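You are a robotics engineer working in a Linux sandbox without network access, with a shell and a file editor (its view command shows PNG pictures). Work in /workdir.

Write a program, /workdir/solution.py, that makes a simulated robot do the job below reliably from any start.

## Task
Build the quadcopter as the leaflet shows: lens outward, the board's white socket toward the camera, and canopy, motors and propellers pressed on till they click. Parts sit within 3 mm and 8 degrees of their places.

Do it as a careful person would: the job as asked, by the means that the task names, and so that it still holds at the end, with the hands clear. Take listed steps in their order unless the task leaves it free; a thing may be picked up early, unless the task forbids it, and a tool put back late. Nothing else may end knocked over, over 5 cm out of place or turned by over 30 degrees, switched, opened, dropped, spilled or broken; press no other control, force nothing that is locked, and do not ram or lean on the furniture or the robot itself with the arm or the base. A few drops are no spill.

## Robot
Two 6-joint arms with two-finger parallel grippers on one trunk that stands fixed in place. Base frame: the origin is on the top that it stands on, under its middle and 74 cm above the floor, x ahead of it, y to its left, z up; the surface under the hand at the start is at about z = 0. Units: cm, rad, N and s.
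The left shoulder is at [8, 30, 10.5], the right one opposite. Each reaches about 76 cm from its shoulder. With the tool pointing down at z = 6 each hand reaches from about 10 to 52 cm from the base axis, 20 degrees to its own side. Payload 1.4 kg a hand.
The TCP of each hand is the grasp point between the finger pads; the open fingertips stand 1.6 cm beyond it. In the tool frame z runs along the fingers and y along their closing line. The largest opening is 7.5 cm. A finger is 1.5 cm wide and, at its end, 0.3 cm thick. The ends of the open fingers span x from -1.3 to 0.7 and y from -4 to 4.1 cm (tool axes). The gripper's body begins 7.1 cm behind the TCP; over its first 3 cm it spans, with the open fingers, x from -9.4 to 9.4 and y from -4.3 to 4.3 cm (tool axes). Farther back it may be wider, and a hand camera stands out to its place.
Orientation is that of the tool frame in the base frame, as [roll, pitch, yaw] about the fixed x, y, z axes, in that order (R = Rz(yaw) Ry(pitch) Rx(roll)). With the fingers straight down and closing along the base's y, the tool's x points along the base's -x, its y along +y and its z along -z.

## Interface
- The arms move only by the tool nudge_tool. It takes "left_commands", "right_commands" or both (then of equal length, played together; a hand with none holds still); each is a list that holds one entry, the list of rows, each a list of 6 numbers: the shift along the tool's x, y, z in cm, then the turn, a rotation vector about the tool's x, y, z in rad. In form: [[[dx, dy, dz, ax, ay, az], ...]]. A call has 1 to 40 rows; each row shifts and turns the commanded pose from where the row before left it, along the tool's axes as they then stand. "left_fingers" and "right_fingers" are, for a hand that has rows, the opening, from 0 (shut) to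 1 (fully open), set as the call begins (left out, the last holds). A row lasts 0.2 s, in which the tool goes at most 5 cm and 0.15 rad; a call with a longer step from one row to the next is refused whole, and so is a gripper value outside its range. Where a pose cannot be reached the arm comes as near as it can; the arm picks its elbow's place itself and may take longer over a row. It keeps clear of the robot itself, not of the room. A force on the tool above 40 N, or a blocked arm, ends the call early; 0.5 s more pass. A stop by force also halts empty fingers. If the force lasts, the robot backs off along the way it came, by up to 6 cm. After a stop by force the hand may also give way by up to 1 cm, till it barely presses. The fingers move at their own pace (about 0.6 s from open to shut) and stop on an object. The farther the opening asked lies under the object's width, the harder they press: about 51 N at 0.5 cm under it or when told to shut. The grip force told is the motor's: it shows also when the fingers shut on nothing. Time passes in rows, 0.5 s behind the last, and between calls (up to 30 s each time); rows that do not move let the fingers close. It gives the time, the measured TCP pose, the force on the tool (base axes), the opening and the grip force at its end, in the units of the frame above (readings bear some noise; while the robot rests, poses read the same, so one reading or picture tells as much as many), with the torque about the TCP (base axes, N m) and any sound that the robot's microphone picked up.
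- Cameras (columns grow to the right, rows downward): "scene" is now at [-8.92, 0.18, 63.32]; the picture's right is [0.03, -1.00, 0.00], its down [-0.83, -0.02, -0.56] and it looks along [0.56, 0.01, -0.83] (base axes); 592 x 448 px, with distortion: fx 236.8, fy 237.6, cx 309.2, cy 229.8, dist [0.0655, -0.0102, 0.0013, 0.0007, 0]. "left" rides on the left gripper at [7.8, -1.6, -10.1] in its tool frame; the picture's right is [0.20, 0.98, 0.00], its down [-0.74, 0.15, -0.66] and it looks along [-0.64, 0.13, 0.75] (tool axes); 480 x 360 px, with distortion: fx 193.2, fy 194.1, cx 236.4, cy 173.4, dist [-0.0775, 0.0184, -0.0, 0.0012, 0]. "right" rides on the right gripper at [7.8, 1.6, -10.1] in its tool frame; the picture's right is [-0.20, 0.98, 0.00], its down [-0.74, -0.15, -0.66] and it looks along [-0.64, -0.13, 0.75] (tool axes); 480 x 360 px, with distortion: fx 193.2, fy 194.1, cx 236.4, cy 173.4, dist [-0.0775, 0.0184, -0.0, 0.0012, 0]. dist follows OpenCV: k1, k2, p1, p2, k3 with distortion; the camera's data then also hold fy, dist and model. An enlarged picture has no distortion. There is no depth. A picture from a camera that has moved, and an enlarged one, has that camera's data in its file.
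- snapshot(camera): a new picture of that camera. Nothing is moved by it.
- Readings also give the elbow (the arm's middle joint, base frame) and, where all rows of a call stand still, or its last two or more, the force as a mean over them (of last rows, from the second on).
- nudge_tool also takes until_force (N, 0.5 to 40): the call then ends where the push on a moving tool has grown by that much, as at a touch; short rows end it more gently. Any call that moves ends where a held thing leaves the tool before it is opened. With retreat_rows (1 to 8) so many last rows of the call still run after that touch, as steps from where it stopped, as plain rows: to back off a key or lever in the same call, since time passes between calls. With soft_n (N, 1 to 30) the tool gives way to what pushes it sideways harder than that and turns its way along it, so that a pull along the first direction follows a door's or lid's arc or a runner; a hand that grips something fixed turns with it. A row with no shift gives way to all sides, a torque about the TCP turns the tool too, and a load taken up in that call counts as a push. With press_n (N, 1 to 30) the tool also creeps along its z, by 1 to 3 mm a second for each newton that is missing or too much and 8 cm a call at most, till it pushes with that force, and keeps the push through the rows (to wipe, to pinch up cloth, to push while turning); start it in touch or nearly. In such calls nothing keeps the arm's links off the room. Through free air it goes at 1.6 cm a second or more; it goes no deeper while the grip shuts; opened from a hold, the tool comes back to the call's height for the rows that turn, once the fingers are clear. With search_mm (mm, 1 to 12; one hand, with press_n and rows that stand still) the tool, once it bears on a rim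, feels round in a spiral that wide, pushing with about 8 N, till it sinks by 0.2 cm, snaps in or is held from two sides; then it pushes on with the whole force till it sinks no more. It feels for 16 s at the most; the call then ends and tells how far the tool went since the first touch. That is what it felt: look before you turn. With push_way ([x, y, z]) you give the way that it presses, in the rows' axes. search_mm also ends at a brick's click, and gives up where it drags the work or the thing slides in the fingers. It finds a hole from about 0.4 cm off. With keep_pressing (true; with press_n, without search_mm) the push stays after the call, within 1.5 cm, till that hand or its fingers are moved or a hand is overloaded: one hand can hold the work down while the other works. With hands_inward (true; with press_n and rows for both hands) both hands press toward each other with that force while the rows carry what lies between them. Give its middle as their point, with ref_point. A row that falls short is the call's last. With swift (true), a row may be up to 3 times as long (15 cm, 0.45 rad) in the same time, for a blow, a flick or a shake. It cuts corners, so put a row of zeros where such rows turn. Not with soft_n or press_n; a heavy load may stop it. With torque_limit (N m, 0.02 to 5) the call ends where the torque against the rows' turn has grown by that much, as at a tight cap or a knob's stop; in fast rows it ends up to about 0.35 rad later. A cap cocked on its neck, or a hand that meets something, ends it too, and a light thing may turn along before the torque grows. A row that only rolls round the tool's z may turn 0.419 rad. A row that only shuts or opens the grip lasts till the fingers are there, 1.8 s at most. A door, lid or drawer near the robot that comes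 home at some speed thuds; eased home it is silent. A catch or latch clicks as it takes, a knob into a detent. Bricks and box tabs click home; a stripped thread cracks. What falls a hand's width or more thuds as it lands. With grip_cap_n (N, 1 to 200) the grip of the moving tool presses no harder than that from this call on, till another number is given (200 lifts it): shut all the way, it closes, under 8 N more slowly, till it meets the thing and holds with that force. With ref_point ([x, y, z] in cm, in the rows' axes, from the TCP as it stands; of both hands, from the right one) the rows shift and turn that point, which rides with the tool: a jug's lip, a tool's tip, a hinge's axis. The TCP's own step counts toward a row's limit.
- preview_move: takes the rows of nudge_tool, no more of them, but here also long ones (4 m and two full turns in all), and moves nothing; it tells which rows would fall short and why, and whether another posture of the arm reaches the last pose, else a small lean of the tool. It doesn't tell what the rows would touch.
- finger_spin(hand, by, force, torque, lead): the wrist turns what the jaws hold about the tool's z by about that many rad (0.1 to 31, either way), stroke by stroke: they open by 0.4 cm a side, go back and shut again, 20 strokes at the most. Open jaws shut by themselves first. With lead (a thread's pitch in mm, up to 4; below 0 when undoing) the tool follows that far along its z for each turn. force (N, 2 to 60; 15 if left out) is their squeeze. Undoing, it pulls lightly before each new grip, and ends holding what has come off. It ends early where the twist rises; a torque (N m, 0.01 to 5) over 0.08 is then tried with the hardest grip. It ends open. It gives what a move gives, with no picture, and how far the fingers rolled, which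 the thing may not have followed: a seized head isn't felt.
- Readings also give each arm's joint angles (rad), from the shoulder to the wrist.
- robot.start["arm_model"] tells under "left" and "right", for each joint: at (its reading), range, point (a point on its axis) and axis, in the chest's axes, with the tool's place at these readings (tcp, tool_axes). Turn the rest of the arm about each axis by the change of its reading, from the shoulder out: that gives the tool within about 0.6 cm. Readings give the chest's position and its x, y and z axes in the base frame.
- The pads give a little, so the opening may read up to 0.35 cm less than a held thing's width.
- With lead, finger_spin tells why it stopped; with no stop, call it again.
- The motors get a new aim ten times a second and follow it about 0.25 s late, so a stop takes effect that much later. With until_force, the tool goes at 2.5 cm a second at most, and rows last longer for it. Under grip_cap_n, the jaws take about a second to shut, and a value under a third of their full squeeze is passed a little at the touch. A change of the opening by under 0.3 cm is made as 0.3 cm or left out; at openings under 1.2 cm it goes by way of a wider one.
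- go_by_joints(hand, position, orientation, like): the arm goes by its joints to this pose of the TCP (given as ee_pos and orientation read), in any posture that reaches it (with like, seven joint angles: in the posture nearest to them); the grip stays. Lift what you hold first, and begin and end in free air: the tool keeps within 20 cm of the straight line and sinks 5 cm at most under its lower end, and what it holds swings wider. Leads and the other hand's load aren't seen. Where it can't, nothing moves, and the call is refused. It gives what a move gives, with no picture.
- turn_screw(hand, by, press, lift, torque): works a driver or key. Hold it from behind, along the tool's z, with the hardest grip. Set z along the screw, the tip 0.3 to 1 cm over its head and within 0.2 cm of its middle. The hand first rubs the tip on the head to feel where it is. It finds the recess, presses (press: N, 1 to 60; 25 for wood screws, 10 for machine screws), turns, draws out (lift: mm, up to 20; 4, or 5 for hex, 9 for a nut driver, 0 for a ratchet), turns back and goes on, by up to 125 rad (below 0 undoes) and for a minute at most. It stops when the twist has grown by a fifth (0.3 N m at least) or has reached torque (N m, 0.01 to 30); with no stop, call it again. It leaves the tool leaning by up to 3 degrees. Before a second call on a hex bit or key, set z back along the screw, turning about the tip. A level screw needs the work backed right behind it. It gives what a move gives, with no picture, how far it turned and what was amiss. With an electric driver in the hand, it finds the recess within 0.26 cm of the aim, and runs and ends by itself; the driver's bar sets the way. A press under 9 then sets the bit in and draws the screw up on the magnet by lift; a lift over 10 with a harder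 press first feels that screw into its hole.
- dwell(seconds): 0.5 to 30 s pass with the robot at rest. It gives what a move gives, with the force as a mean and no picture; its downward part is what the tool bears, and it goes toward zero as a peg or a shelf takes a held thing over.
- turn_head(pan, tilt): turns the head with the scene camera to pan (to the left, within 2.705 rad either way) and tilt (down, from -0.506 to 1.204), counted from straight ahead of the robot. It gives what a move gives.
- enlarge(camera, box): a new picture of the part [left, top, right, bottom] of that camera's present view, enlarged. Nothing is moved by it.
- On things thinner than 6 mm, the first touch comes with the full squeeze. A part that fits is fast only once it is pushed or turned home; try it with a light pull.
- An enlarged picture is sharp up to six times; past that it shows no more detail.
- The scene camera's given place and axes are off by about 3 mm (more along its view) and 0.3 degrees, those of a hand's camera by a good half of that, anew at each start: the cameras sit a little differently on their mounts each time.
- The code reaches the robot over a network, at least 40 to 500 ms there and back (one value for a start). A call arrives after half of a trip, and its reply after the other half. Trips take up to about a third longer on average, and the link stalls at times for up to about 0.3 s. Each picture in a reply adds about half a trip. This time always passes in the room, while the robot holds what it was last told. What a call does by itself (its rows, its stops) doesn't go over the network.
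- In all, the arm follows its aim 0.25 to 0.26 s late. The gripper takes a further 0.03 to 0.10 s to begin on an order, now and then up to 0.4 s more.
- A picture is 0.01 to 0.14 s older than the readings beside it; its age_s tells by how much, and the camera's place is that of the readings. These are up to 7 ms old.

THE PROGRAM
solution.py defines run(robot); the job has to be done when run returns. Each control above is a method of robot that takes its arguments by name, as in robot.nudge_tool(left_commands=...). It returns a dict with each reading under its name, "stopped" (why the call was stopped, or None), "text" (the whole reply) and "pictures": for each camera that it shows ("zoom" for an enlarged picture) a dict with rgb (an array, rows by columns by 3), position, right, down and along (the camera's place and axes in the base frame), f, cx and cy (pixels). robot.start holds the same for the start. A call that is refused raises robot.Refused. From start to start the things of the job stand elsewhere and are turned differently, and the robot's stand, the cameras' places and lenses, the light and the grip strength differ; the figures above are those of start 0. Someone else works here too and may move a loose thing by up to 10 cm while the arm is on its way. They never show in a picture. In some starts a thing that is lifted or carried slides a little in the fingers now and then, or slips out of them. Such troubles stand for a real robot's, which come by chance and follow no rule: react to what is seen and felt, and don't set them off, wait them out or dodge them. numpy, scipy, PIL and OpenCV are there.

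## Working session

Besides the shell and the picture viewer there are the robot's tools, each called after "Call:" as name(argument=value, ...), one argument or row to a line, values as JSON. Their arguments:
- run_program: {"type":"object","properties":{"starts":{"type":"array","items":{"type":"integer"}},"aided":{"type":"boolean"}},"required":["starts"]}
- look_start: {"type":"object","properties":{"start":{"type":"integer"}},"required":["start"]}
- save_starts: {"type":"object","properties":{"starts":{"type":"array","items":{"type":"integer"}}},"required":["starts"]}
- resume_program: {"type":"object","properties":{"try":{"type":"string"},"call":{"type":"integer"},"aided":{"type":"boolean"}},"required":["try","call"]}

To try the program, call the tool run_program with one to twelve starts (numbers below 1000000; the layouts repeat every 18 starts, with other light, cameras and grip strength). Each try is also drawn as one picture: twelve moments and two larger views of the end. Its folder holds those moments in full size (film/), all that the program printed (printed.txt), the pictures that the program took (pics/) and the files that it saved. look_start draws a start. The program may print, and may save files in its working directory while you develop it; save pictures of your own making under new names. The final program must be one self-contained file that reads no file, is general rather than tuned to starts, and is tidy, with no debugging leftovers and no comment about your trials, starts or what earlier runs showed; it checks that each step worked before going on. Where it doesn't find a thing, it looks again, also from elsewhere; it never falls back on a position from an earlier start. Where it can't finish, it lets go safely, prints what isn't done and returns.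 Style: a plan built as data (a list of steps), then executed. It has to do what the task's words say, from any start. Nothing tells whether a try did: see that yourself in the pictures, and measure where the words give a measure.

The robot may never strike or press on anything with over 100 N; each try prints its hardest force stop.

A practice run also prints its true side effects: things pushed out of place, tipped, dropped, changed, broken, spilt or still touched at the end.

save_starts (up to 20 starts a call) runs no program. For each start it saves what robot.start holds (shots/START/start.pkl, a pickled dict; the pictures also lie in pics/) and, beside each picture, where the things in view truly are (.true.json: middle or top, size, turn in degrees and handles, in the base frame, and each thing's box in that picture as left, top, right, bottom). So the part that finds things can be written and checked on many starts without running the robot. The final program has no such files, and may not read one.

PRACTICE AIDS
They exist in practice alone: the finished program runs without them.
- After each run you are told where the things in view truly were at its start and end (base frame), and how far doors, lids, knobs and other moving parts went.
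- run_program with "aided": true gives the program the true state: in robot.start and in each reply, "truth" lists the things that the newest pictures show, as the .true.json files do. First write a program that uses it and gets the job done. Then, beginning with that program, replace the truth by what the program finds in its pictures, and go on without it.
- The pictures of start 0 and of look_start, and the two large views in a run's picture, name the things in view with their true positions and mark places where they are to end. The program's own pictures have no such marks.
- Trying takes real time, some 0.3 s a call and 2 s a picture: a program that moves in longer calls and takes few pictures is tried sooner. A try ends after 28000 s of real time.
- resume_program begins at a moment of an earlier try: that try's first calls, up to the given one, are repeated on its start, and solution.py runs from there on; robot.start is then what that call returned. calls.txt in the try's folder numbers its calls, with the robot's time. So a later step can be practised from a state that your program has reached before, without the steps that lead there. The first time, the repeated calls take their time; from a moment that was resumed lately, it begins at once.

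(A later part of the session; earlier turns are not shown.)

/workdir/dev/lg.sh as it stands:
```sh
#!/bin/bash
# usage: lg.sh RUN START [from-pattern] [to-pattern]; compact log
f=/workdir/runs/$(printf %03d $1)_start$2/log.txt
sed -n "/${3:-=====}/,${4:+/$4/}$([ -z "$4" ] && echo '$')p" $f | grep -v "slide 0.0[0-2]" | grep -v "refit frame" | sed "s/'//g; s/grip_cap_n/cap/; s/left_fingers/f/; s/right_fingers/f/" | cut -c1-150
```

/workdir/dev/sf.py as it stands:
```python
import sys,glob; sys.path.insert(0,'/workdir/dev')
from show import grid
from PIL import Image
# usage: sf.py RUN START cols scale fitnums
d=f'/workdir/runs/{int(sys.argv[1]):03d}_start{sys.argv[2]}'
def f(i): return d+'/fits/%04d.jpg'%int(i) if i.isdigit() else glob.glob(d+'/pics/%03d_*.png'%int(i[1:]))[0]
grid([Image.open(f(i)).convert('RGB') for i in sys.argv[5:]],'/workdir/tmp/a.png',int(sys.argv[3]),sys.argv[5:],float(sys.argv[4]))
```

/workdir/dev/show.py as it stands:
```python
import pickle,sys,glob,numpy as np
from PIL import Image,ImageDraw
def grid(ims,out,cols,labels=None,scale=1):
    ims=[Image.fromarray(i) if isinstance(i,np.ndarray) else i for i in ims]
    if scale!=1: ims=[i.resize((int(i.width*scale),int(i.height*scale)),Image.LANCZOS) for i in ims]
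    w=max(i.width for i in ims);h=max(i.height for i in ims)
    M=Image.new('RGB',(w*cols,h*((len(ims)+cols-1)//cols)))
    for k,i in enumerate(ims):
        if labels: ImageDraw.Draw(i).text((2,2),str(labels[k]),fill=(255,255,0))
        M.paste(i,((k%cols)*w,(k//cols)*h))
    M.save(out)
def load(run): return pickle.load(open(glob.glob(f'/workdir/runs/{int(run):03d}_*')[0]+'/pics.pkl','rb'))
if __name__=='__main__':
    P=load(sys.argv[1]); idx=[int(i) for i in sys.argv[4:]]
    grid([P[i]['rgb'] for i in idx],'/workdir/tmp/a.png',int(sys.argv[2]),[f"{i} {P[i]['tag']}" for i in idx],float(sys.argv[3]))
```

Call:
run_program(
  starts=[73,79,84,85,86,87,88,89],
)

```text
start 73: the program ran to its end; ended at 636 s after 588 calls; force stops 1, the hardest at 41 N; side effects: none; picture: runs/037_start73/film.png
truly, at the start (base frame, cm): quadcopter frame middle [22.8, 7.4, 2.0], turned -81.0 degrees; flight battery middle [31.4, 34.0, 0.8], turned 176.0 degrees; flight board middle [36.0, 24.3, 1.9], turned -122.0 degrees; flight camera middle [23.3, 33.1, 1.2], turned 50.0 degrees; quadcopter motor middle [38.2, 15.3, 0.9], turned -116.0 degrees; quadcopter motor middle [44.7, 46.0, 0.9], turned 5.0 degrees; quadcopter motor middle [34.6, 9.6, 0.9], turned 155.0 degrees; quadcopter motor middle [46.6, 17.0, 0.9], turned 178.0 degrees; orange propeller middle [42.4, -29.5, 0.6], turned 14.0 degrees; blue propeller middle [17.6, -15.4, 0.6], turned -137.0 degrees; orange propeller middle [40.9, 4.0, 0.6], turned -96.0 degrees; blue propeller middle [34.0, -13.8, 1.5], turned 95.0 degrees; white canopy middle [46.1, -1.6, 1.3], turned -90.0 degrees; board rest middle [36.0, 24.3, 0.7], turned -122.0 degrees; propeller board middle [34.8, -14.5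, 0.8], turned -90.0 degrees; quadcopter leaflet middle [60.9, 10.0, 13.3], turned -90.0 degrees
truly, at the end (base frame, cm): quadcopter frame middle [23.0, 7.6, 2.0], turned -81.0 degrees; flight battery middle [22.9, 7.6, 2.4], turned 99.0 degrees; flight board middle [23.0, 7.5, 4.1], turned -81.0 degrees; flight camera middle [17.8, 6.8, 2.8], turned -81.0 degrees; quadcopter motor middle [17.8, 0.5, 3.1], turned 62.0 degrees; quadcopter motor middle [28.2, 14.6, 3.1], turned 102.0 degrees; quadcopter motor middle [15.9, 12.7, 3.1], turned -29.0 degrees; quadcopter motor middle [30.0, 2.4, 3.1], turned -53.0 degrees; orange propeller middle [30.0, 2.4, 4.4], turned 99.0 degrees; blue propeller middle [17.8, 0.5, 4.4], turned -81.0 degrees; orange propeller middle [15.9, 12.7, 4.4], turned -81.0 degrees; blue propeller middle [28.2, 14.6, 4.4], turned 98.0 degrees; white canopy middle [23.0, 7.6, 4.5], turned -82.0 degrees; board rest middle [36.0, 24.3, 0.7], turned -122.0 degrees; propeller board middle [34.8, -14.5, 0.8], turned -90.0 degrees
The quadcopter is built.
calls 588 clock 632.3 wall 1039 cpu 51

start 79: the program ran to its end; ended at 727 s after 599 calls; force stops 0; side effects: none; picture: runs/037_start79/film.png
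truly, at the start (base frame, cm): quadcopter frame middle [14.3, -0.1, 2.0], turned -82.0 degrees; flight battery middle [39.7, 6.5, 0.8], turned 44.0 degrees; flight board middle [30.8, 5.0, 1.9], turned -96.0 degrees; flight camera middle [25.4, 38.1, 1.2], turned 39.0 degrees; quadcopter motor middle [41.4, 16.9, 0.9], turned 89.0 degrees; quadcopter motor middle [21.2, 13.7, 0.9], turned -65.0 degrees; quadcopter motor middle [48.1, 27.9, 0.9], turned -92.0 degrees; quadcopter motor middle [14.7, 19.9, 0.9], turned 101.0 degrees; orange propeller middle [28.8, 17.8, 0.6], turned 37.0 degrees; blue propeller middle [22.9, -36.0, 0.6], turned -14.0 degrees; orange propeller middle [30.1, -26.8, 1.5], turned 15.0 degrees; blue propeller middle [21.1, -14.3, 0.6], turned -106.0 degrees; white canopy middle [45.9, -1.2, 1.3], turned -81.0 degrees; propeller board middle [34.8, -24.5, 0.8], turned -90.0 degrees; board rest middle [30.8, 5.0, 0.7], turned -96.0 degrees; quadcopter leaflet middle [61.5, 1.8, 13.3], turned -91.0 degrees
truly, at the end (base frame, cm): quadcopter frame middle [14.3, 0.2, 2.0], turned -81.0 degrees; flight battery middle [14.3, 0.1, 2.4], turned -82.0 degrees; flight camera middle [9.2, -0.6, 2.8], turned -82.0 degrees; quadcopter motor middle [21.4, -5.0, 3.1], turned -94.0 degrees; quadcopter motor middle [7.3, 5.4, 3.1], turned -173.0 degrees; quadcopter motor middle [19.5, 7.2, 3.1], turned 120.0 degrees; quadcopter motor middle [9.1, -6.9, 3.1], turned -56.0 degrees; orange propeller middle [7.3, 5.4, 4.4], turned -81.0 degrees; blue propeller middle [19.5, 7.2, 4.4], turned 98.0 degrees; orange propeller middle [21.4, -5.0, 4.4], turned 99.0 degrees; blue propeller middle [9.1, -6.9, 4.4], turned -81.0 degrees; white canopy middle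 [14.3, 0.2, 4.5], turned -171.0 degrees; propeller board middle [34.8, -24.5, 0.8], turned -90.0 degrees; board rest middle [30.8, 5.0, 0.7], turned -96.0 degrees
The quadcopter is built.
calls 599 clock 723.0 wall 1059 cpu 48

start 84: the program ran to its end; ended at 324 s after 327 calls; force stops 0; side effects: none; picture: runs/037_start84/film.png
truly, at the start (base frame, cm): quadcopter frame middle [24.6, -3.2, 2.0], turned 97.0 degrees; flight battery middle [39.7, 27.2, 0.8], turned -6.0 degrees; flight board middle [33.9, 10.0, 1.9], turned -89.0 degrees; flight camera middle [23.8, 21.9, 1.2], turned 98.0 degrees; quadcopter motor middle [38.8, 16.8, 0.9], turned 175.0 degrees; quadcopter motor middle [32.5, 29.2, 0.9], turned -155.0 degrees; quadcopter motor middle [31.2, 22.3, 0.9], turned -36.0 degrees; quadcopter motor middle [31.4, 17.1, 0.9], turned -80.0 degrees; orange propeller middle [33.8, -36.0, 1.5], turned 13.0 degrees; blue propeller middle [18.7, -19.2, 0.6], turned 114.0 degrees; orange propeller middle [43.7, -7.5, 0.6], turned -28.0 degrees; blue propeller middle [45.2, 1.4, 0.6], turned 160.0 degrees; white canopy middle [53.4, -28.8, 1.3], turned 86.0 degrees; propeller board middle [33.0, -24.9, 0.8], turned -96.0 degrees; board rest middle [33.9, 10.0, 0.7], turned -89.0 degrees; quadcopter leaflet middle [62.2, 0.8, 13.3], turned -90.0 degrees
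truly, at the end (base frame, cm): quadcopter frame middle [24.6, -3.1, 2.0], turned 97.0 degrees; flight battery middle [24.6, -3.2, 2.4], turned -83.0 degrees; flight board middle [24.6, -3.1, 4.1], turned 96.0 degrees; flight camera middle [23.8, 21.9, 1.2], turned 98.0 degrees; quadcopter motor middle [38.8, 16.8, 0.9], turned 175.0 degrees; quadcopter motor middle [32.5, 29.2, 0.9], turned -155.0 degrees; quadcopter motor middle [31.2, 22.3, 0.9], turned -36.0 degrees; quadcopter motor middle [31.4, 17.1, 0.9], turned -80.0 degrees; orange propeller middle [33.8, -36.0, 1.5], turned 13.0 degrees; blue propeller middle [18.7, -19.2, 0.6], turned 114.0 degrees; orange propeller middle [43.7, -7.5, 0.6], turned -28.0 degrees; blue propeller middle [45.2, 1.4, 0.6], turned 160.0 degrees; white canopy middle [24.6, -3.1, 4.5], turned -174.0 degrees; propeller board middle [33.0, -24.9, 0.8], turned -96.0 degrees; board rest middle [33.9, 10.0, 0.7], turned -89.0 degrees
camera into its pocket, lens outward: the camera is not where it was
camera into its pocket, lens outward: the camera is not where it was
camera into its pocket, lens outward: the camera is not where it was
camera into its pocket, lens outward: the camera is not where it was
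camera into its pocket, lens outward: the camera is not where it was
camera into its pocket, lens outward: the camera is not where it was
camera into its pocket, lens outward: the camera is not where it was
camera into its pocket, lens outward: the camera is not where it was
Not done: camera into its pocket, lens outward; front right motor; front left motor; rear left motor; rear right motor; front right propeller; front left propeller; rear left propeller; rear right propeller; check the whole, hands clear
calls 327 clock 323.9 wall 633 cpu 97

start 85: the program ran to its end; ended at 774 s after 707 calls; force stops 0; side effects: none; picture: runs/037_start85/film.png
truly, at the start (base frame, cm): quadcopter frame middle [33.0, 14.2, 2.0], turned -93.0 degrees; flight battery middle [20.9, 36.8, 0.8], turned -150.0 degrees; flight board middle [37.4, 32.6, 1.9], turned -99.0 degrees; flight camera middle [47.5, 11.1, 1.2], turned -43.0 degrees; quadcopter motor middle [12.5, 11.1, 0.9], turned 112.0 degrees; quadcopter motor middle [18.5, 26.1, 0.9], turned 120.0 degrees; quadcopter motor middle [45.1, 27.7, 0.9], turned 116.0 degrees; quadcopter motor middle [47.4, 0.0, 0.9], turned 4.0 degrees; orange propeller middle [31.8, -12.6, 1.5], turned -69.0 degrees; blue propeller middle [24.8, -16.0, 0.6], turned -3.0 degrees; orange propeller middle [21.0, 1.5, 0.6], turned 73.0 degrees; blue propeller middle [51.9, -18.8, 0.6], turned 78.0 degrees; white canopy middle [44.5, -7.7, 1.3], turned -99.0 degrees; board rest middle [37.4, 32.6, 0.7], turned -99.0 degrees; propeller board middle [32.7, -11.6, 0.8], turned -84.0 degrees; quadcopter leaflet middle [61.4, 12.4, 13.3], turned -90.0 degrees
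truly, at the end (base frame, cm): quadcopter frame middle [33.3, 14.0, 2.0], turned -93.0 degrees; flight battery middle [33.4, 13.9, 2.4], turned -93.0 degrees; flight board middle [33.4, 14.0, 4.1], turned -93.0 degrees; flight camera middle [28.1, 14.2, 2.8], turned -93.0 degrees; quadcopter motor middle [26.9, 8.1, 3.1], turned -73.0 degrees; quadcopter motor middle [27.4, 20.5, 3.1], turned -35.0 degrees; quadcopter motor middle [39.8, 19.9, 3.1], turned -111.0 degrees; quadcopter motor middle [39.2, 7.5, 3.1], turned 153.0 degrees; orange propeller middle [39.2, 7.5, 4.4], turned -92.0 degrees; blue propeller middle [26.9, 8.1, 4.4], turned 87.0 degrees; orange propeller middle [27.4, 20.5, 4.4], turned -93.0 degrees; blue propeller middle [39.8, 19.9, 4.4], turned 87.0 degrees; white canopy middle [33.3, 14.0, 4.5], turned -3.0 degrees; board rest middle [37.4, 32.6, 0.7], turned -99.0 degrees; propeller board middle [32.7, -11.6, 0.8], turned -84.0 degrees
rear right propeller: the blue is not where it was
The quadcopter is built.
calls 707 clock 770.4 wall 1139 cpu 85

start 86: the program ran to its end; ended at 995 s after 715 calls; force stops 1, the hardest at 42 N; side effects: none; picture: runs/037_start86/film.png
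truly, at the start (base frame, cm): quadcopter frame middle [36.7, -7.7, 2.0], turned -102.0 degrees; flight battery middle [11.6, -8.7, 0.8], turned -58.0 degrees; flight board middle [38.5, 9.8, 1.9], turned -80.0 degrees; flight camera middle [10.8, 16.4, 1.2], turned 64.0 degrees; quadcopter motor middle [45.2, 14.7, 0.9], turned -110.0 degrees; quadcopter motor middle [22.5, -1.6, 0.9], turned -114.0 degrees; quadcopter motor middle [16.0, 5.2, 0.9], turned 73.0 degrees; quadcopter motor middle [20.7, -6.6, 0.9], turned -101.0 degrees; orange propeller middle [47.6, -45.6, 0.6], turned -16.0 degrees; blue propeller middle [21.1, -33.2, 0.6], turned -68.0 degrees; orange propeller middle [43.9, -36.0, 0.6], turned 58.0 degrees; blue propeller middle [16.9, -20.3, 0.6], turned 42.0 degrees; white canopy middle [45.0, -23.9, 1.3], turned -73.0 degrees; propeller board middle [34.8, -34.5, 0.8], turned -90.0 degrees; board rest middle [38.5, 9.8, 0.7], turned -80.0 degrees; quadcopter leaflet middle [62.0, -7.2, 13.3], turned -89.0 degrees
truly, at the end (base frame, cm): quadcopter frame middle [34.3, -9.8, 2.0], turned -98.0 degrees; flight battery middle [34.2, -9.8, 2.4], turned -98.0 degrees; flight board middle [34.2, -9.8, 4.1], turned -98.0 degrees; flight camera middle [29.2, -9.0, 2.8], turned -99.0 degrees; quadcopter motor middle [39.5, -16.8, 3.1], turned 15.0 degrees; quadcopter motor middle [29.0, -2.7, 3.1], turned -151.0 degrees; quadcopter motor middle [41.3, -4.5, 3.1], turned -47.0 degrees; quadcopter motor middle [27.2, -15.0, 3.1], turned 164.0 degrees; orange propeller middle [39.5, -16.8, 4.4], turned 82.0 degrees; blue propeller middle [41.3, -4.5, 4.4], turned 82.0 degrees; orange propeller middle [29.0, -2.7, 4.4], turned 81.0 degrees; blue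 propeller middle [27.2, -15.0, 4.4], turned 80.0 degrees; white canopy middle [34.3, -9.8, 4.5], turned -8.0 degrees; propeller board middle [34.8, -34.5, 0.8], turned -90.0 degrees; board rest middle [38.5, 9.8, 0.7], turned -80.0 degrees; scrap tray middle [18.8, 56.5, 1.1], turned -90.0 degrees
front left propeller: the blue slides off its seat
front left propeller: the blue does not click
The quadcopter is built.
calls 715 clock 985.5 wall 1312 cpu 57

start 87: the program ran to its end; ended at 901 s after 872 calls; force stops 0; side effects: none; picture: runs/037_start87/film.png
truly, at the start (base frame, cm): quadcopter frame middle [38.7, 7.7, 2.0], turned 81.0 degrees; flight battery middle [36.9, 35.3, 0.8], turned 96.0 degrees; flight board middle [39.7, 25.6, 1.9], turned -116.0 degrees; flight camera middle [22.2, 1.0, 1.2], turned -150.0 degrees; quadcopter motor middle [47.9, 37.2, 0.9], turned 30.0 degrees; quadcopter motor middle [14.8, 29.5, 0.9], turned 35.0 degrees; quadcopter motor middle [27.6, 11.8, 0.9], turned 98.0 degrees; quadcopter motor middle [12.9, 12.3, 0.9], turned -164.0 degrees; orange propeller middle [21.1, 16.0, 0.6], turned 104.0 degrees; blue propeller middle [26.3, -9.6, 0.6], turned 0.0 degrees; orange propeller middle [22.1, -30.2, 0.6], turned -6.0 degrees; blue propeller middle [15.5, 5.3, 0.6], turned 0.0 degrees; white canopy middle [51.7, -19.3, 1.3], turned 131.0 degrees; board rest middle [39.7, 25.6, 0.7], turned -116.0 degrees; propeller board middle [34.8, -14.5, 0.8], turned -90.0 degrees; quadcopter leaflet middle [60.3, 11.1, 13.3], turned -89.0 degrees
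truly, at the end (base frame, cm): quadcopter frame middle [39.1, 7.5, 2.0], turned 79.0 degrees; flight battery middle [39.1, 7.5, 2.4], turned 79.0 degrees; flight board middle [39.1, 7.5, 4.1], turned 79.0 degrees; flight camera middle [44.2, 6.5, 2.8], turned 79.0 degrees; quadcopter motor middle [46.3, 12.4, 3.1], turned -133.0 degrees; quadcopter motor middle [31.8, 2.6, 3.1], turned -2.0 degrees; quadcopter motor middle [44.0, 0.3, 3.1], turned 134.0 degrees; quadcopter motor middle [34.1, 14.7, 3.1], turned -14.0 degrees; orange propeller middle [44.0, 0.3, 4.4], turned 79.0 degrees; blue propeller middle [46.3, 12.4, 4.4], turned -101.0 degrees; orange propeller middle [34.1, 14.7, 4.4], turned 79.0 degrees; blue propeller middle [31.8, 2.6, 4.4], turned -101.0 degrees; white canopy middle [39.1, 7.5, 4.5], turned 169.0 degrees; board rest middle [39.7, 25.6, 0.7], turned -116.0 degrees; propeller board middle [34.8, -14.5, 0.8], turned -90.0 degrees
front left motor: the left arm was stopped: stopped in row 12 (left hand): the held thing left the tool; the commanded pose is now the measured one
rear right motor: the left arm was stopped: stopped in row 8 (left hand): the held thing left the tool; the commanded pose is now the measured one
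front right propeller: the orange slides off its seat
rear left propeller: the right arm was stopped: stopped in row 3 (right hand): the held thing left the tool; the commanded pose is now the measured one
The quadcopter is built.
calls 872 clock 896.3 wall 1327 cpu 99

start 88: the program ran to its end; ended at 758 s after 674 calls; force stops 0; side effects: none; picture: runs/037_start88/film.png
truly, at the start (base frame, cm): quadcopter frame middle [17.5, 4.9, 2.0], turned -170.0 degrees; flight battery middle [44.1, 3.3, 0.8], turned -7.0 degrees; flight board middle [32.0, 20.3, 1.9], turned -88.0 degrees; flight camera middle [46.2, 20.9, 1.2], turned -28.0 degrees; quadcopter motor middle [18.5, 21.4, 0.9], turned -83.0 degrees; quadcopter motor middle [13.9, 22.4, 0.9], turned 47.0 degrees; quadcopter motor middle [43.6, 26.8, 0.9], turned 119.0 degrees; quadcopter motor middle [32.6, -1.5, 0.9], turned 14.0 degrees; orange propeller middle [44.5, -21.4, 0.6], turned 122.0 degrees; blue propeller middle [19.4, -15.6, 0.6], turned 23.0 degrees; orange propeller middle [24.3, -36.5, 0.6], turned 35.0 degrees; blue propeller middle [47.5, -36.3, 0.6], turned 54.0 degrees; white canopy middle [39.8, -5.7, 1.3], turned 74.0 degrees; propeller board middle [34.8, -24.5, 0.8], turned -90.0 degrees; board rest middle [32.0, 20.3, 0.7], turned -88.0 degrees; quadcopter leaflet middle [60.2, 4.1, 13.3], turned -92.0 degrees
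truly, at the end (base frame, cm): quadcopter frame middle [17.0, 4.5, 2.0], turned -174.0 degrees; flight battery middle [17.0, 4.5, 2.4], turned -174.0 degrees; flight board middle [16.9, 4.5, 4.1], turned -174.0 degrees; flight camera middle [16.5, 9.6, 2.8], turned -174.0 degrees; quadcopter motor middle [22.5, 11.3, 3.1], turned 140.0 degrees; quadcopter motor middle [10.2, 10.0, 3.1], turned -106.0 degrees; quadcopter motor middle [23.8, -1.0, 3.1], turned 37.0 degrees; quadcopter motor middle [11.5, -2.3, 3.1], turned 129.0 degrees; orange propeller middle [22.5, 11.3, 4.4], turned 7.0 degrees; blue propeller middle [10.2, 10.0, 4.4], turned 6.0 degrees; orange propeller middle [11.5, -2.3, 4.4], turned -173.0 degrees; blue propeller middle [23.8, -1.0, 4.4], turned 6.0 degrees; white canopy middle [17.0, 4.5, 4.5], turned 97.0 degrees; propeller board middle [34.8, -24.5, 0.8], turned -90.0 degrees; board rest middle [31.9, 20.3, 0.7], turned -88.0 degrees
rear left propeller: the orange slides off its seat
The quadcopter is built.
calls 674 clock 753.7 wall 1122 cpu 72

start 89: the program ran to its end; ended at 743 s after 672 calls; force stops 0; side effects: none; picture: runs/037_start89/film.png
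truly, at the start (base frame, cm): quadcopter frame middle [30.3, 10.0, 2.0], turned -90.0 degrees; flight battery middle [34.4, 22.2, 0.8], turned -79.0 degrees; flight board middle [37.4, 31.7, 1.9], turned -77.0 degrees; flight camera middle [44.0, 24.6, 1.2], turned 45.0 degrees; quadcopter motor middle [20.2, -0.6, 0.9], turned -74.0 degrees; quadcopter motor middle [24.7, 22.7, 0.9], turned -41.0 degrees; quadcopter motor middle [46.1, 7.8, 0.9], turned 178.0 degrees; quadcopter motor middle [33.1, 41.4, 0.9], turned 164.0 degrees; orange propeller middle [36.8, -4.0, 1.3], turned -68.0 degrees; blue propeller middle [38.7, -24.9, 1.5], turned 111.0 degrees; orange propeller middle [11.8, -15.8, 0.6], turned -1.0 degrees; blue propeller middle [17.7, -7.1, 0.6], turned -23.0 degrees; white canopy middle [46.0, -11.1, 1.3], turned -31.0 degrees; board rest middle [37.4, 31.7, 0.7], turned -77.0 degrees; propeller board middle [35.1, -15.6, 0.8], turned -91.0 degrees; quadcopter leaflet middle [62.0, 9.2, 13.3], turned -89.0 degrees
truly, at the end (base frame, cm): quadcopter frame middle [30.5, 9.9, 2.0], turned -90.0 degrees; flight battery middle [30.5, 9.9, 2.4], turned -90.0 degrees; flight board middle [30.6, 9.9, 4.1], turned -89.0 degrees; flight camera middle [25.4, 9.8, 2.8], turned -90.0 degrees; quadcopter motor middle [24.4, 3.7, 3.1], turned 134.0 degrees; quadcopter motor middle [24.3, 16.1, 3.1], turned 87.0 degrees; quadcopter motor middle [36.8, 3.7, 3.1], turned 81.0 degrees; quadcopter motor middle [36.7, 16.1, 3.1], turned -107.0 degrees; orange propeller middle [24.3, 16.1, 4.4], turned -90.0 degrees; blue propeller middle [36.7, 16.1, 4.4], turned 90.0 degrees; orange propeller middle [36.8, 3.7, 4.4], turned -90.0 degrees; blue propeller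 middle [24.4, 3.7, 4.4], turned -90.0 degrees; white canopy middle [30.5, 9.9, 4.5], turned 90.0 degrees; board rest middle [37.4, 31.7, 0.7], turned -77.0 degrees; propeller board middle [35.1, -15.6, 0.8], turned -91.0 degrees
front left motor: the motor is not where it was
The quadcopter is built.
calls 672 clock 738.1 wall 1106 cpu 71
```

```bash
cd /workdir && cat src/f_survey.py && dev/lg.sh 37 84 "===== camera" | grep -v "^room\|^slide\|^miss\|^preview" | head -40
```

```text
# ---------------------------------------------------------------- recognising things in a picture

# paint gives a kind away, on an area in cm2 at least; a sighting of it needs a least score;
# ways: the attitudes in which it can lie, each with the yaw after which it looks the same again.
Looks = namedtuple("Looks", "paint area least ways")
FLAT, ON_SIDE, ON_END, OVER = np.eye(3), rot_y(PI / 2), rot_x(PI / 2), rot_x(PI)
PROPELLER_WAYS = [(FLAT, PI), (ON_END, 2 * PI), (OVER, PI)]
LOOKS = {
    "frame": Looks("teal", 12, 0.45, [(FLAT, 2 * PI)]),
    "plank": Looks("pine", 40, 0.45, [(FLAT, PI)]),
    "battery": Looks("yellow", 2, 0.4, [(FLAT, PI), (ON_SIDE, PI), (ON_END, PI)]),
    "board": Looks("green", 2, 0.35, [(FLAT, 2 * PI)]),
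    "canopy": Looks("white", 5, 0.65, [(FLAT, PI / 2), (ON_END, 2 * PI), (OVER, PI / 2)]),
    "camera": Looks("grey", 1.5, 0.55, [(turn, 2 * PI) for turn in (FLAT, ON_SIDE, ON_SIDE.T, ON_END.T, OVER)]),
    "motor": Looks("red", 0.5, 0.38, [(FLAT, 0), (ON_SIDE, 2 * PI)]),
    "orange": Looks("orange", 1.5, 0.45, PROPELLER_WAYS), "blue": Looks("blue", 1.5, 0.45, PROPELLER_WAYS)}
SEEN = ("frame", "plank", "rest", *KINDS)
Sighting = namedtuple("Sighting", "score pose")


def stitched(tiles):
    """One picture from enlarged ones of a camera that stood still."""
    f = tiles[0]["f"]
    first = np.min([-np.array([t["cx"], t["cy"]]) * f / t["f"] for t in tiles], 0)
    last = np.max([(np.array(t["rgb"].shape[1::-1]) - (t["cx"], t["cy"])) * f / t["f"] for t in tiles], 0)
    width, height = (last - first).astype(int)
    rgb = np.zeros((height, width, 3), np.uint8)
    for t in tiles:
        shift = -(np.array([t["cx"], t["cy"]]) - 0.5) * f / t["f"] - first - 0.5
        cv2.warpAffine(np.asarray(t["rgb"], np.uint8), np.c_[np.eye(2) * f / t["f"], shift], (width, height), rgb,
                       cv2.INTER_LINEAR, cv2.BORDER_TRANSPARENT)
    return dict(tiles[0], rgb=rgb, cx=-first[0], cy=-first[1])


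def mesh(xs, ys):
    return np.stack(np.meshgrid(xs, ys), -1)


def bench_pixels(picture, xs, ys):
    return picture.project(np.dstack([mesh(xs, ys), np.zeros((len(ys), len(xs)))]))


def balanced(data, hidden=()):
    """A picture whose brightness and colour cast are set by the wood of the bench."""
    picture = Picture(data)
    pixels = bench_pixels(picture, np.arange(10.0, 45), np.arange(-40.0, 40))
    wood = sample(picture.rgb, pixels)[picture.inside(pixels)]
    gain = np.array([114, 84, 54]) / np.maximum(np.median(wood, axis=0), 1) if len(wood) > 50 else np.ones(3)
    return Picture(data, gain.mean() * np.clip(gain / gain.mean(), 0.88, 1.12), hidden)


def leaflet_in(picture):
    """Finds the leaflet by the straight white edge that it stands on, which is nearer than that of the wall."""
    xs, ys = np.arange(25, 75, 0.25), np.arange(-60, 60, 0.25)
    white = sample(picture.paint("white"), bench_pixels(picture, xs, ys))
    edge = np.roll(cv2.blur(white, (6, 1)), -6, 1) - np.roll(cv2.blur(white, (6, 1)), 6, 1)
    length = cv2.blur(edge, (1, 168))
    beyond = sum(np.roll(cv2.blur(np.abs(edge), (1, 16)), shift, 0) for shift in both(94))
    scores = np.where(length > 0.35, length - 0.1 * beyond - 0.02 * xs, -9)
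    row, column = np.unravel_index(scores.argmax(), scores.shape)
    if length[row, column] < 0.35:
        return None
    start = pose((xs[column] + 9.65, ys[row], 0))
    return fit_edges([picture], SHAPES["leaflet"], start, np.array([1, 2, 0.01, 0.001, 0.001, 0.05]), (), (14, 7, 4)).pose


def rest_under(picture, board):
    """The rest that a board lies on, if the picture shows one; the board was taken to lie on the bench."""
    x, y, height = picture.on_level(picture.project(board[:3, 3]), 1.3)
    start = pose((x, y, 0), board[:3, :3])
    fit = fit_edges([picture], SHAPES["rest"], start, np.array([0.3, 0.3, 0.01, 0.001, 0.001, 0.05]),
                    [(SHAPES["board"], raised(start, height))], (5, 3))
    log('rest', fit.match)
    return fit.pose if fit.match > 0.3 else None


def uncovered(picture, things):
    """Where a picture shows something other than these things and what rides with its camera."""
    masks, bodies = {}, [(t.kind, t.body) for t in things if t.kind not in ("fence", "rest")]
    for kind, (shape, place) in bodies + [("robot", body) for body in [(ROBOT, pose()), *picture.hidden]]:
        for solid in shape.solids:
            corners = apply(place, solid.corners)
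            if apply(inv(picture.pose), corners)[:, 2].min() > 1:
                paint = solid.paint if kind in SEEN else kind
                if paint not in masks:
                    masks[paint] = np.zeros(picture.rgb.shape[:2], np.uint8)
                cv2.fillConvexPoly(masks[paint], cv2.convexHull(picture.project(corners).round().astype(np.int32)), 1)
    free = picture.rgb.max(-1) > 0
    for paint, mask in masks.items():
        size = int(picture.f / 8) if paint == "leaflet" and picture.hidden else 5  # a hand is less sure of where it is
        mask = cv2.dilate(mask, np.ones((size, size), np.uint8)) > 0
        if paint in ("leaflet", "robot"):
            free &= ~mask
        elif paint in PAINTS and paint != "pine":
            free &= ~mask | (picture.paint(paint) < 0.2)
    return np.uint8(free)


def bore_bonus(picture, place):
    """What the upper face of a flat propeller's hub says for its pose: only the underside has a dark bore."""
    upright = place[2, 2] > 0
    spots = (picture.project(apply(place, lathe([(radius, 1.1 * upright)], sides=12))) for radius in (0.1, 0.55))
    middle, ring = (np.median(sample(picture.chroma[2], pixels[None])) for pixels in spots)
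    dark = float(ramp(ring - middle, 0.2, 0.5))
    return 0.0 if abs(place[2, 2]) < 0.7 else -0.3 * dark if upright else 0.4 * dark - 0.15


class Patch:
    """The part of a picture round a pixel, to try there how well a kind of thing explains its colours."""

    def __init__(self, picture, kind, pixel, known, riders=(), floor=None, span=0.8):
        self.picture, self.kind, self.shape, self.riders = picture, kind, SHAPES[kind], riders
        self.others = [thing.body for thing in known if thing.kind in SEEN]
        self.pixel, self.floor = pixel, floor or 0.0
        if kind in KINDS and floor is None:
            depth = picture.look_up(pixel[None], self.others)[0][0]
            self.floor = (picture.pose[2, 3] + depth * picture.rays(pixel)[2]) if depth < np.inf else 0.0
        self.scale = picture.scale(picture.on_level(pixel, self.floor + self.shape.middle[2]))
        self.pitch = max(self.shape.radius * self.scale / 36, 1.0)
        self.play, rim, size = (int(length * self.scale / self.pitch) + 1
                                for length in (0.35 * self.shape.radius + span, 0.4, 1.25 * self.shape.radius))
        self.brush = np.ones((2 * rim + 1, 2 * rim + 1), np.uint8)
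        half = size + rim + self.play
        self.grid = pixel + self.pitch * mesh(*[np.arange(-half, half + 1)] * 2)
        self.free = np.float32(sample(uncovered(picture, known), self.grid) * picture.inside(self.grid))
        self.maps = {}

    def paint(self, name):
        if name not in self.maps:
            self.maps[name] = sample(self.picture.paint(name), self.grid)
        return self.maps[name]

    def place(self, turn, pixel):
        level = laid(self.shape, turn, 0, 0)
        x, y, _ = self.picture.on_level(pixel, apply(level, self.shape.middle)[2] + self.floor)
        return pose((x, y, self.floor)) @ level

    def rate(self, place):
        """The area that a pose explains, less what speaks against it, at the best shift; its own area; that shift."""
        window = self.grid[self.play:-self.play, self.play:-self.play]
        offset = self.picture.project(apply(place, self.shape.middle)) - self.pixel
        bodies = [(self.shape, place)] + [(shape, place @ seat) for shape, seat in self.riders]
        paints = self.picture.look_up(window.reshape(-1, 2) + offset, bodies)[2].reshape(window.shape[:2])
        covered = np.float32(paints != "")
        ring = cv2.dilate(covered, self.brush) - covered
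        scores = -cv2.matchTemplate(self.paint(LOOKS[self.kind].paint) * self.free, ring, cv2.TM_CCORR)
        for name in PAINTS.keys() & set(paints[covered > 0].tolist()):
            scores += cv2.matchTemplate((2 * self.paint(name) - 1) * self.free, np.float32(paints == name), cv2.TM_CCORR)
        row, column = np.unravel_index(scores.argmax(), scores.shape)
        shown = (covered * self.free[row:row + len(covered), column:column + len(covered)]).sum()
        shift = self.pitch * (np.array([column, row]) - self.play)
        return scores.max(), max(shown, 0.4 * covered.sum(), 1), self.pixel + shift

    def guesses(self):
        """(score, area, pose) for the yaws and attitudes that explain more than their neighbours do, best first."""
        found = []
        for attitude, period in LOOKS[self.kind].ways:
            yaws = np.arange(0, max(period - 0.01, 0.01), PI / (24 if self.shape.radius > 4 else 12))
            turns = [rot_z(yaw) @ attitude for yaw in yaws]
            rated = [self.rate(self.place(turn, self.pixel)) for turn in turns]
            found += [(score, area, self.place(turns[k], pixel)) for k, (score, area, pixel) in enumerate(rated)
                      if score >= max(rated[k - 1][0], rated[(k + 1) % len(rated)][0])]
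        return sorted(found, key=lambda guess: -guess[0])

    def best(self, rise=0.02):
        """The pose that fits colours and edges best. rise: how unsure the height of the bench is in this picture."""
        guesses, sightings = self.guesses(), []
        top, area, _ = guesses[0]
        slant = 0.15 if self.kind in PROPELLERS or self.floor > 1.4 else 0.05 * rise
        doubt = np.array([1, 1, rise + 2 * slant, slant, slant, 0.2])
        reach = round((0.3 + 0.05 * self.shape.radius) * self.scale) + 1
        for score, _, start in guesses[:6]:
            if score > max(0.5 * top, 0.1 * area):
                others = self.others + [(shape, start @ seat) for shape, seat in self.riders]
                fit = fit_edges([self.picture], self.shape, start, doubt, others, (reach, max(reach // 2, 3), 3))
                bonus = bore_bonus(self.picture, fit.pose) if self.kind in PROPELLERS else 0
                sightings.append(Sighting((self.rate(fit.pose)[0] / area + fit.match) / 2 + bonus, fit.pose))
                log('guess', self.kind, sightings[-1].score, 2 * sightings[-1].score - fit.match, fit.match, fit.pose)
        usual = 0.1 * (self.kind != "motor")
        return max(sightings, key=lambda s: s.score + usual * is_upright(s.pose), default=Sighting(0, None))


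def blobs(picture, kind, known):
    """The middles of the unexplained patches of a kind's paint that are on the bench and about its size."""
    looks, shape = LOOKS[kind], SHAPES[kind]
    mask = (picture.paint(looks.paint, 1.5) > 0.6) * uncovered(picture, known)
    _, _, stats, pixels = cv2.connectedComponentsWithStats(mask)
    points = picture.on_level(pixels[1:], shape.middle[2])
    return [tuple(pixel) for count, pixel, point in zip(stats[1:, cv2.CC_STAT_AREA], pixels[1:], points)
            if looks.area < count / picture.scale(point) ** 2 < 12 * shape.radius ** 2
            and -8 < point[0] < 66 and abs(point[1]) < 58]


def sightings_of(picture, kind, count, known, riders=(), rise=0.02):
    """Up to count things of a kind in a picture, other than the known ones."""
    found, rated = [], {}
    while len(found) < count:
        pixels = blobs(picture, kind, known)
        for pixel in set(pixels) - rated.keys():
            rated[pixel] = Patch(picture, kind, np.array(pixel), known, riders).best(rise)
        best = max((rated[pixel] for pixel in pixels), key=lambda sighting: sighting.score, default=Sighting(0, None))
        if best.score < LOOKS[kind].least:
            break
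        found.append(best)
        known = known + [Thing(kind, best.pose)]
    return found
===== camera into its pocket, lens outward step 7 call 153 wall 303
MOVE left False 6.00 6.45 1.41 1.90
155 t166 R14  -> [25.44 -30.03 32.89] F1 -1 1 w5.70 g0  
158 t167 L2 {cap: 200, f: 0.47} -> [25.80 29.94 33.00] F1 -0 0 w3.51 g0  
160 t169 L7  -> [22.22 22.12 7.22] F-1 1 0 w3.51 g0  
  #73 recognise camera m0.00 n0 [0.00 0.00 0.00] [0.00 0.00 0.00]
  #74 recognise camera m0.00 n0 [0.00 0.00 0.00] [0.00 0.00 0.00]
Trouble the camera is not where it was 
163 t173 L2 {cap: 200, f: 0.57} -> [22.16 22.15 7.11] F-0 1 0 w4.32 g0  
164 t174 L3  -> [22.28 21.95 10.98] F-0 1 -1 w4.32 g0  
166 t176 L7  -> [25.75 29.87 32.94] F0 -1 -0 w4.32 g0  
guess plank 0.70 0.82 0.57 [32.80 -25.50 -0.02] yaw84 tilt0
guess frame 0.77 0.66 0.88 [24.41 -3.57 0.00] yaw96 tilt0
guess frame 0.71 0.67 0.76 [24.41 -3.57 0.00] yaw-84 tilt0
guess motor 0.64 0.54 0.74 [40.01 16.14 0.90] yaw171 tilt90
guess motor 0.72 0.72 0.71 [30.89 18.12 0.90] yaw66 tilt90
guess motor 0.68 0.59 0.77 [33.67 29.24 0.90] yaw-158 tilt90
guess motor 0.69 0.61 0.78 [29.70 22.70 0.90] yaw123 tilt90
guess orange 0.89 0.80 0.97 [43.61 -7.99 -0.14] yaw152 tilt0
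guess orange 0.63 0.46 0.79 [43.76 -8.03 1.04] yaw152 tilt179
guess orange 0.90 0.83 0.96 [34.23 -37.05 0.05] yaw13 tilt1
guess orange 0.65 0.50 0.80 [34.59 -37.37 0.80] yaw15 tilt176
guess blue 0.93 0.87 0.99 [44.94 0.86 -0.02] yaw159 tilt0
guess blue 0.67 0.54 0.79 [45.22 0.85 1.04] yaw159 tilt179
guess blue 0.95 0.91 0.99 [18.47 -19.75 0.00] yaw113 tilt0
guess blue 0.70 0.57 0.83 [18.64 -19.86 0.89] yaw113 tilt178
guess camera 0.31 0.32 0.30 [4.68 -0.41 0.95] yaw-35 tilt90
guess camera 0.30 0.32 0.28 [4.03 -2.70 0.95] yaw109 tilt90
guess camera 0.26 0.24 0.28 [4.28 -1.47 -0.00] yaw-105 tilt0
guess camera 0.27 0.25 0.28 [4.28 -1.46 2.41] yaw76 tilt180
guess camera 0.29 0.25 0.32 [5.26 -1.65 0.80] yaw77 tilt90
guess camera 0.28 0.18 0.37 [5.22 -1.54 0.95] yaw168 tilt90
guess camera 0.91 0.87 0.95 [23.06 21.37 -0.00] yaw98 tilt0
guess camera 0.77 0.78 0.77 [23.06 21.37 2.41] yaw-82 tilt180
guess camera 0.58 0.66 0.51 [22.78 22.49 0.96] yaw111 tilt90
guess camera 0.62 0.62 0.61 [23.47 20.10 0.95] yaw18 tilt90
guess camera 0.47 0.55 0.40 [23.09 21.38 2.41] yaw-16 tilt180
guess camera 0.46 0.52 0.39 [24.93 21.94 0.96] yaw-40 tilt90
  #75 survey res(33.8,9.5,0.6) fra(24.4,-3.6,2.0) pla(32.8,-25.5,0.7) mot(31.1,16.6,0.9L) mot(30.9,21.8,0.9L) mot(32.3,28.6,0.9L) mot(38.5,16.3,0.9L) 
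MOVE left False 6.00 6.00 3.36 1.90
```

```bash
cd /workdir && python3 dev/sf.py 037 84 3 0.9 73 74 76 && cat src/c_fitting.py | sed -n 1,110p
```

```text
# ---------------------------------------------------------------- pictures

def chroma(rgb):
    """Log ratios of red and of blue to green, and the log brightness."""
    log = np.log(np.asarray(rgb, np.float32) + 8)
    return log[..., 0] - log[..., 1], log[..., 2] - log[..., 1], log.max(-1)


def ramp(value, low, high):
    return np.clip((value - low) / (high - low), 0, 1)


def neutral(u, v, y):
    return ramp(u - v - 0.15 * ramp(y, 4.1, 3.7), 0.36, 0.2) * ramp(u, -0.35, -0.2) * ramp(v, 0.4, 0.25)


def shiny_orange(u, v, y):
    return ramp(y, 5.05, 5.25) * ramp(u + 0.4 * v, 0.1, 0.17) * ramp(v, -0.05, -0.15)


# How much a colour looks like each paint, from 0 to 1.
PAINTS = {
    "teal": lambda u, v, y: ramp(u, -0.25, -0.55) * ramp(v, -0.28, -0.14) * ramp(v, 0.5, 0.35),
    "green": lambda u, v, y: ramp(u, -0.2, -0.5) * ramp(v, -0.1, -0.22),
    "blue": lambda u, v, y: ramp(v + 0.15 * ramp(y, 5, 5.3), 0.27, 0.45),
    "yellow": lambda u, v, y: ramp(v, -0.75, -1.05) * ramp(u, 0.6, 0.45),
    "orange": lambda u, v, y: np.maximum(ramp(u, 0.45, 0.65) * ramp(v, -0.3, -0.5), shiny_orange(u, v, y)),
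    "red": lambda u, v, y: ramp(u, 0.3, 0.6) * ramp(u + v, 0.15, 0.4),
    "white": lambda u, v, y: neutral(u, v, y) * ramp(y, 4.2, 4.6),
    "grey": neutral,
    "black": lambda u, v, y: neutral(u, v, y) * ramp(y, 4.5, 4.1),
    "pine": lambda u, v, y: ramp(y - u - v, 5.15, 5.33) * ramp(v, -0.15, -0.3) * ramp(np.abs(u + 0.4 * v), 0.15, 0.1),
}


class Picture:
    """An undistorted picture with its camera's pose; `hidden` lists (shape, pose) of what rides with the camera."""

    def __init__(self, data, gain=1.0, hidden=()):
        self.rgb = np.asarray(data["rgb"], np.float32) * np.float32(gain)
        self.height, self.width = self.rgb.shape[:2]
        self.f, self.centre = float(data["f"]), np.array([data["cx"], data["cy"]], float) - 0.5
        left, _, right = np.linalg.svd(np.array([data["right"], data["down"], data["along"]], float).T)
        self.pose = pose(data["position"], left @ right)
        self.hidden = list(hidden)
        self.smooth = cv2.GaussianBlur(self.rgb, (0, 0), 0.9)
        self.chroma = chroma(self.smooth)
        self.maps = {}

    def paint(self, name, blur=0):
        if (name, blur) not in self.maps:
            self.maps[name, blur] = (cv2.GaussianBlur(self.paint(name), (0, 0), blur) if blur
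                                     else PAINTS[name](*self.chroma).astype(np.float32))
        return self.maps[name, blur]

    def project(self, points):
        local = apply(inv(self.pose), points)
        return local[..., :2] / np.maximum(local[..., 2:], 1e-3) * self.f + self.centre

    def rays(self, pixels):
        flat = (np.asarray(pixels, float) - self.centre) / self.f
        return unit(np.concatenate([flat, np.ones_like(flat[..., :1])], -1)) @ self.pose[:3, :3].T

    def on_level(self, pixels, height):
        rays = self.rays(pixels)
        return self.pose[:3, 3] + rays * ((height - self.pose[2, 3]) / np.minimum(rays[..., 2:], -1e-3))

    def inside(self, pixels, border=3):
        return ((pixels >= border) & (pixels <= np.array([self.width, self.height]) - 1 - border)).all(-1)

    def scale(self, point):
        """Pixels per cm at a point."""
        return self.f / max((point - self.pose[:3, 3]) @ self.pose[:3, 2], 1.0)

    def look_up(self, pixels, scene):
        """What the rays through pixels meet first: distance, index into scene, paint and normal."""
        rays, count = self.rays(pixels), len(pixels)
        depth, body = np.full(count, np.inf), np.full(count, -1)
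        paint, normal = np.full(count, "", "U8"), np.zeros((count, 3))
        for i, (shape, place) in enumerate(scene):
            d, solid, n = shape.cast(apply(inv(place), self.pose[:3, 3]), rays @ place[:3, :3])
            hit = d < depth
            depth[hit], body[hit], paint[hit] = d[hit], i, shape.paints[solid[hit]]
            normal[hit] = n[hit] @ place[:3, :3].T
        return depth, body, paint, normal


def sample(image, pixels):
    pixels = np.asarray(pixels, np.float32)
    return cv2.remap(image, pixels[..., 0], pixels[..., 1], cv2.INTER_LINEAR, borderMode=cv2.BORDER_REPLICATE)


# ---------------------------------------------------------------- fitting shapes to the edges in pictures

Outline = namedtuple("Outline", "points pixels normals inner outer weights")
Fit = namedtuple("Fit", "pose match seen spread")


def outline(picture, shape, place, others=(), count=500, border=3):
    """Points on the edges that a picture would show of a shape, with the paints on their two sides."""
    eye = apply(inv(place), picture.pose[:3, 3])
    facing = np.einsum("efk,ek->ef", shape.faces, eye - shape.ends.mean(1)) > 0
    edges = np.flatnonzero((facing[:, 0] != facing[:, 1]) | (facing.all(1) & shape.sharp))
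    ends = picture.project(apply(place, shape.ends[edges]))
    near = ((ends.max(1) > -40) & (ends.min(1) < np.array([picture.width, picture.height]) + 40)).all(1)
    lengths = np.minimum(np.linalg.norm(ends[:, 1] - ends[:, 0], axis=1), 2000) * near
    total = np.cumsum(lengths)
    marks = np.arange(1.0, total[-1], max(total[-1] / (2 * count), 2.0))
    index = np.searchsorted(total, marks)
    share = ((total[index] - marks) / lengths[index])[:, None]
```

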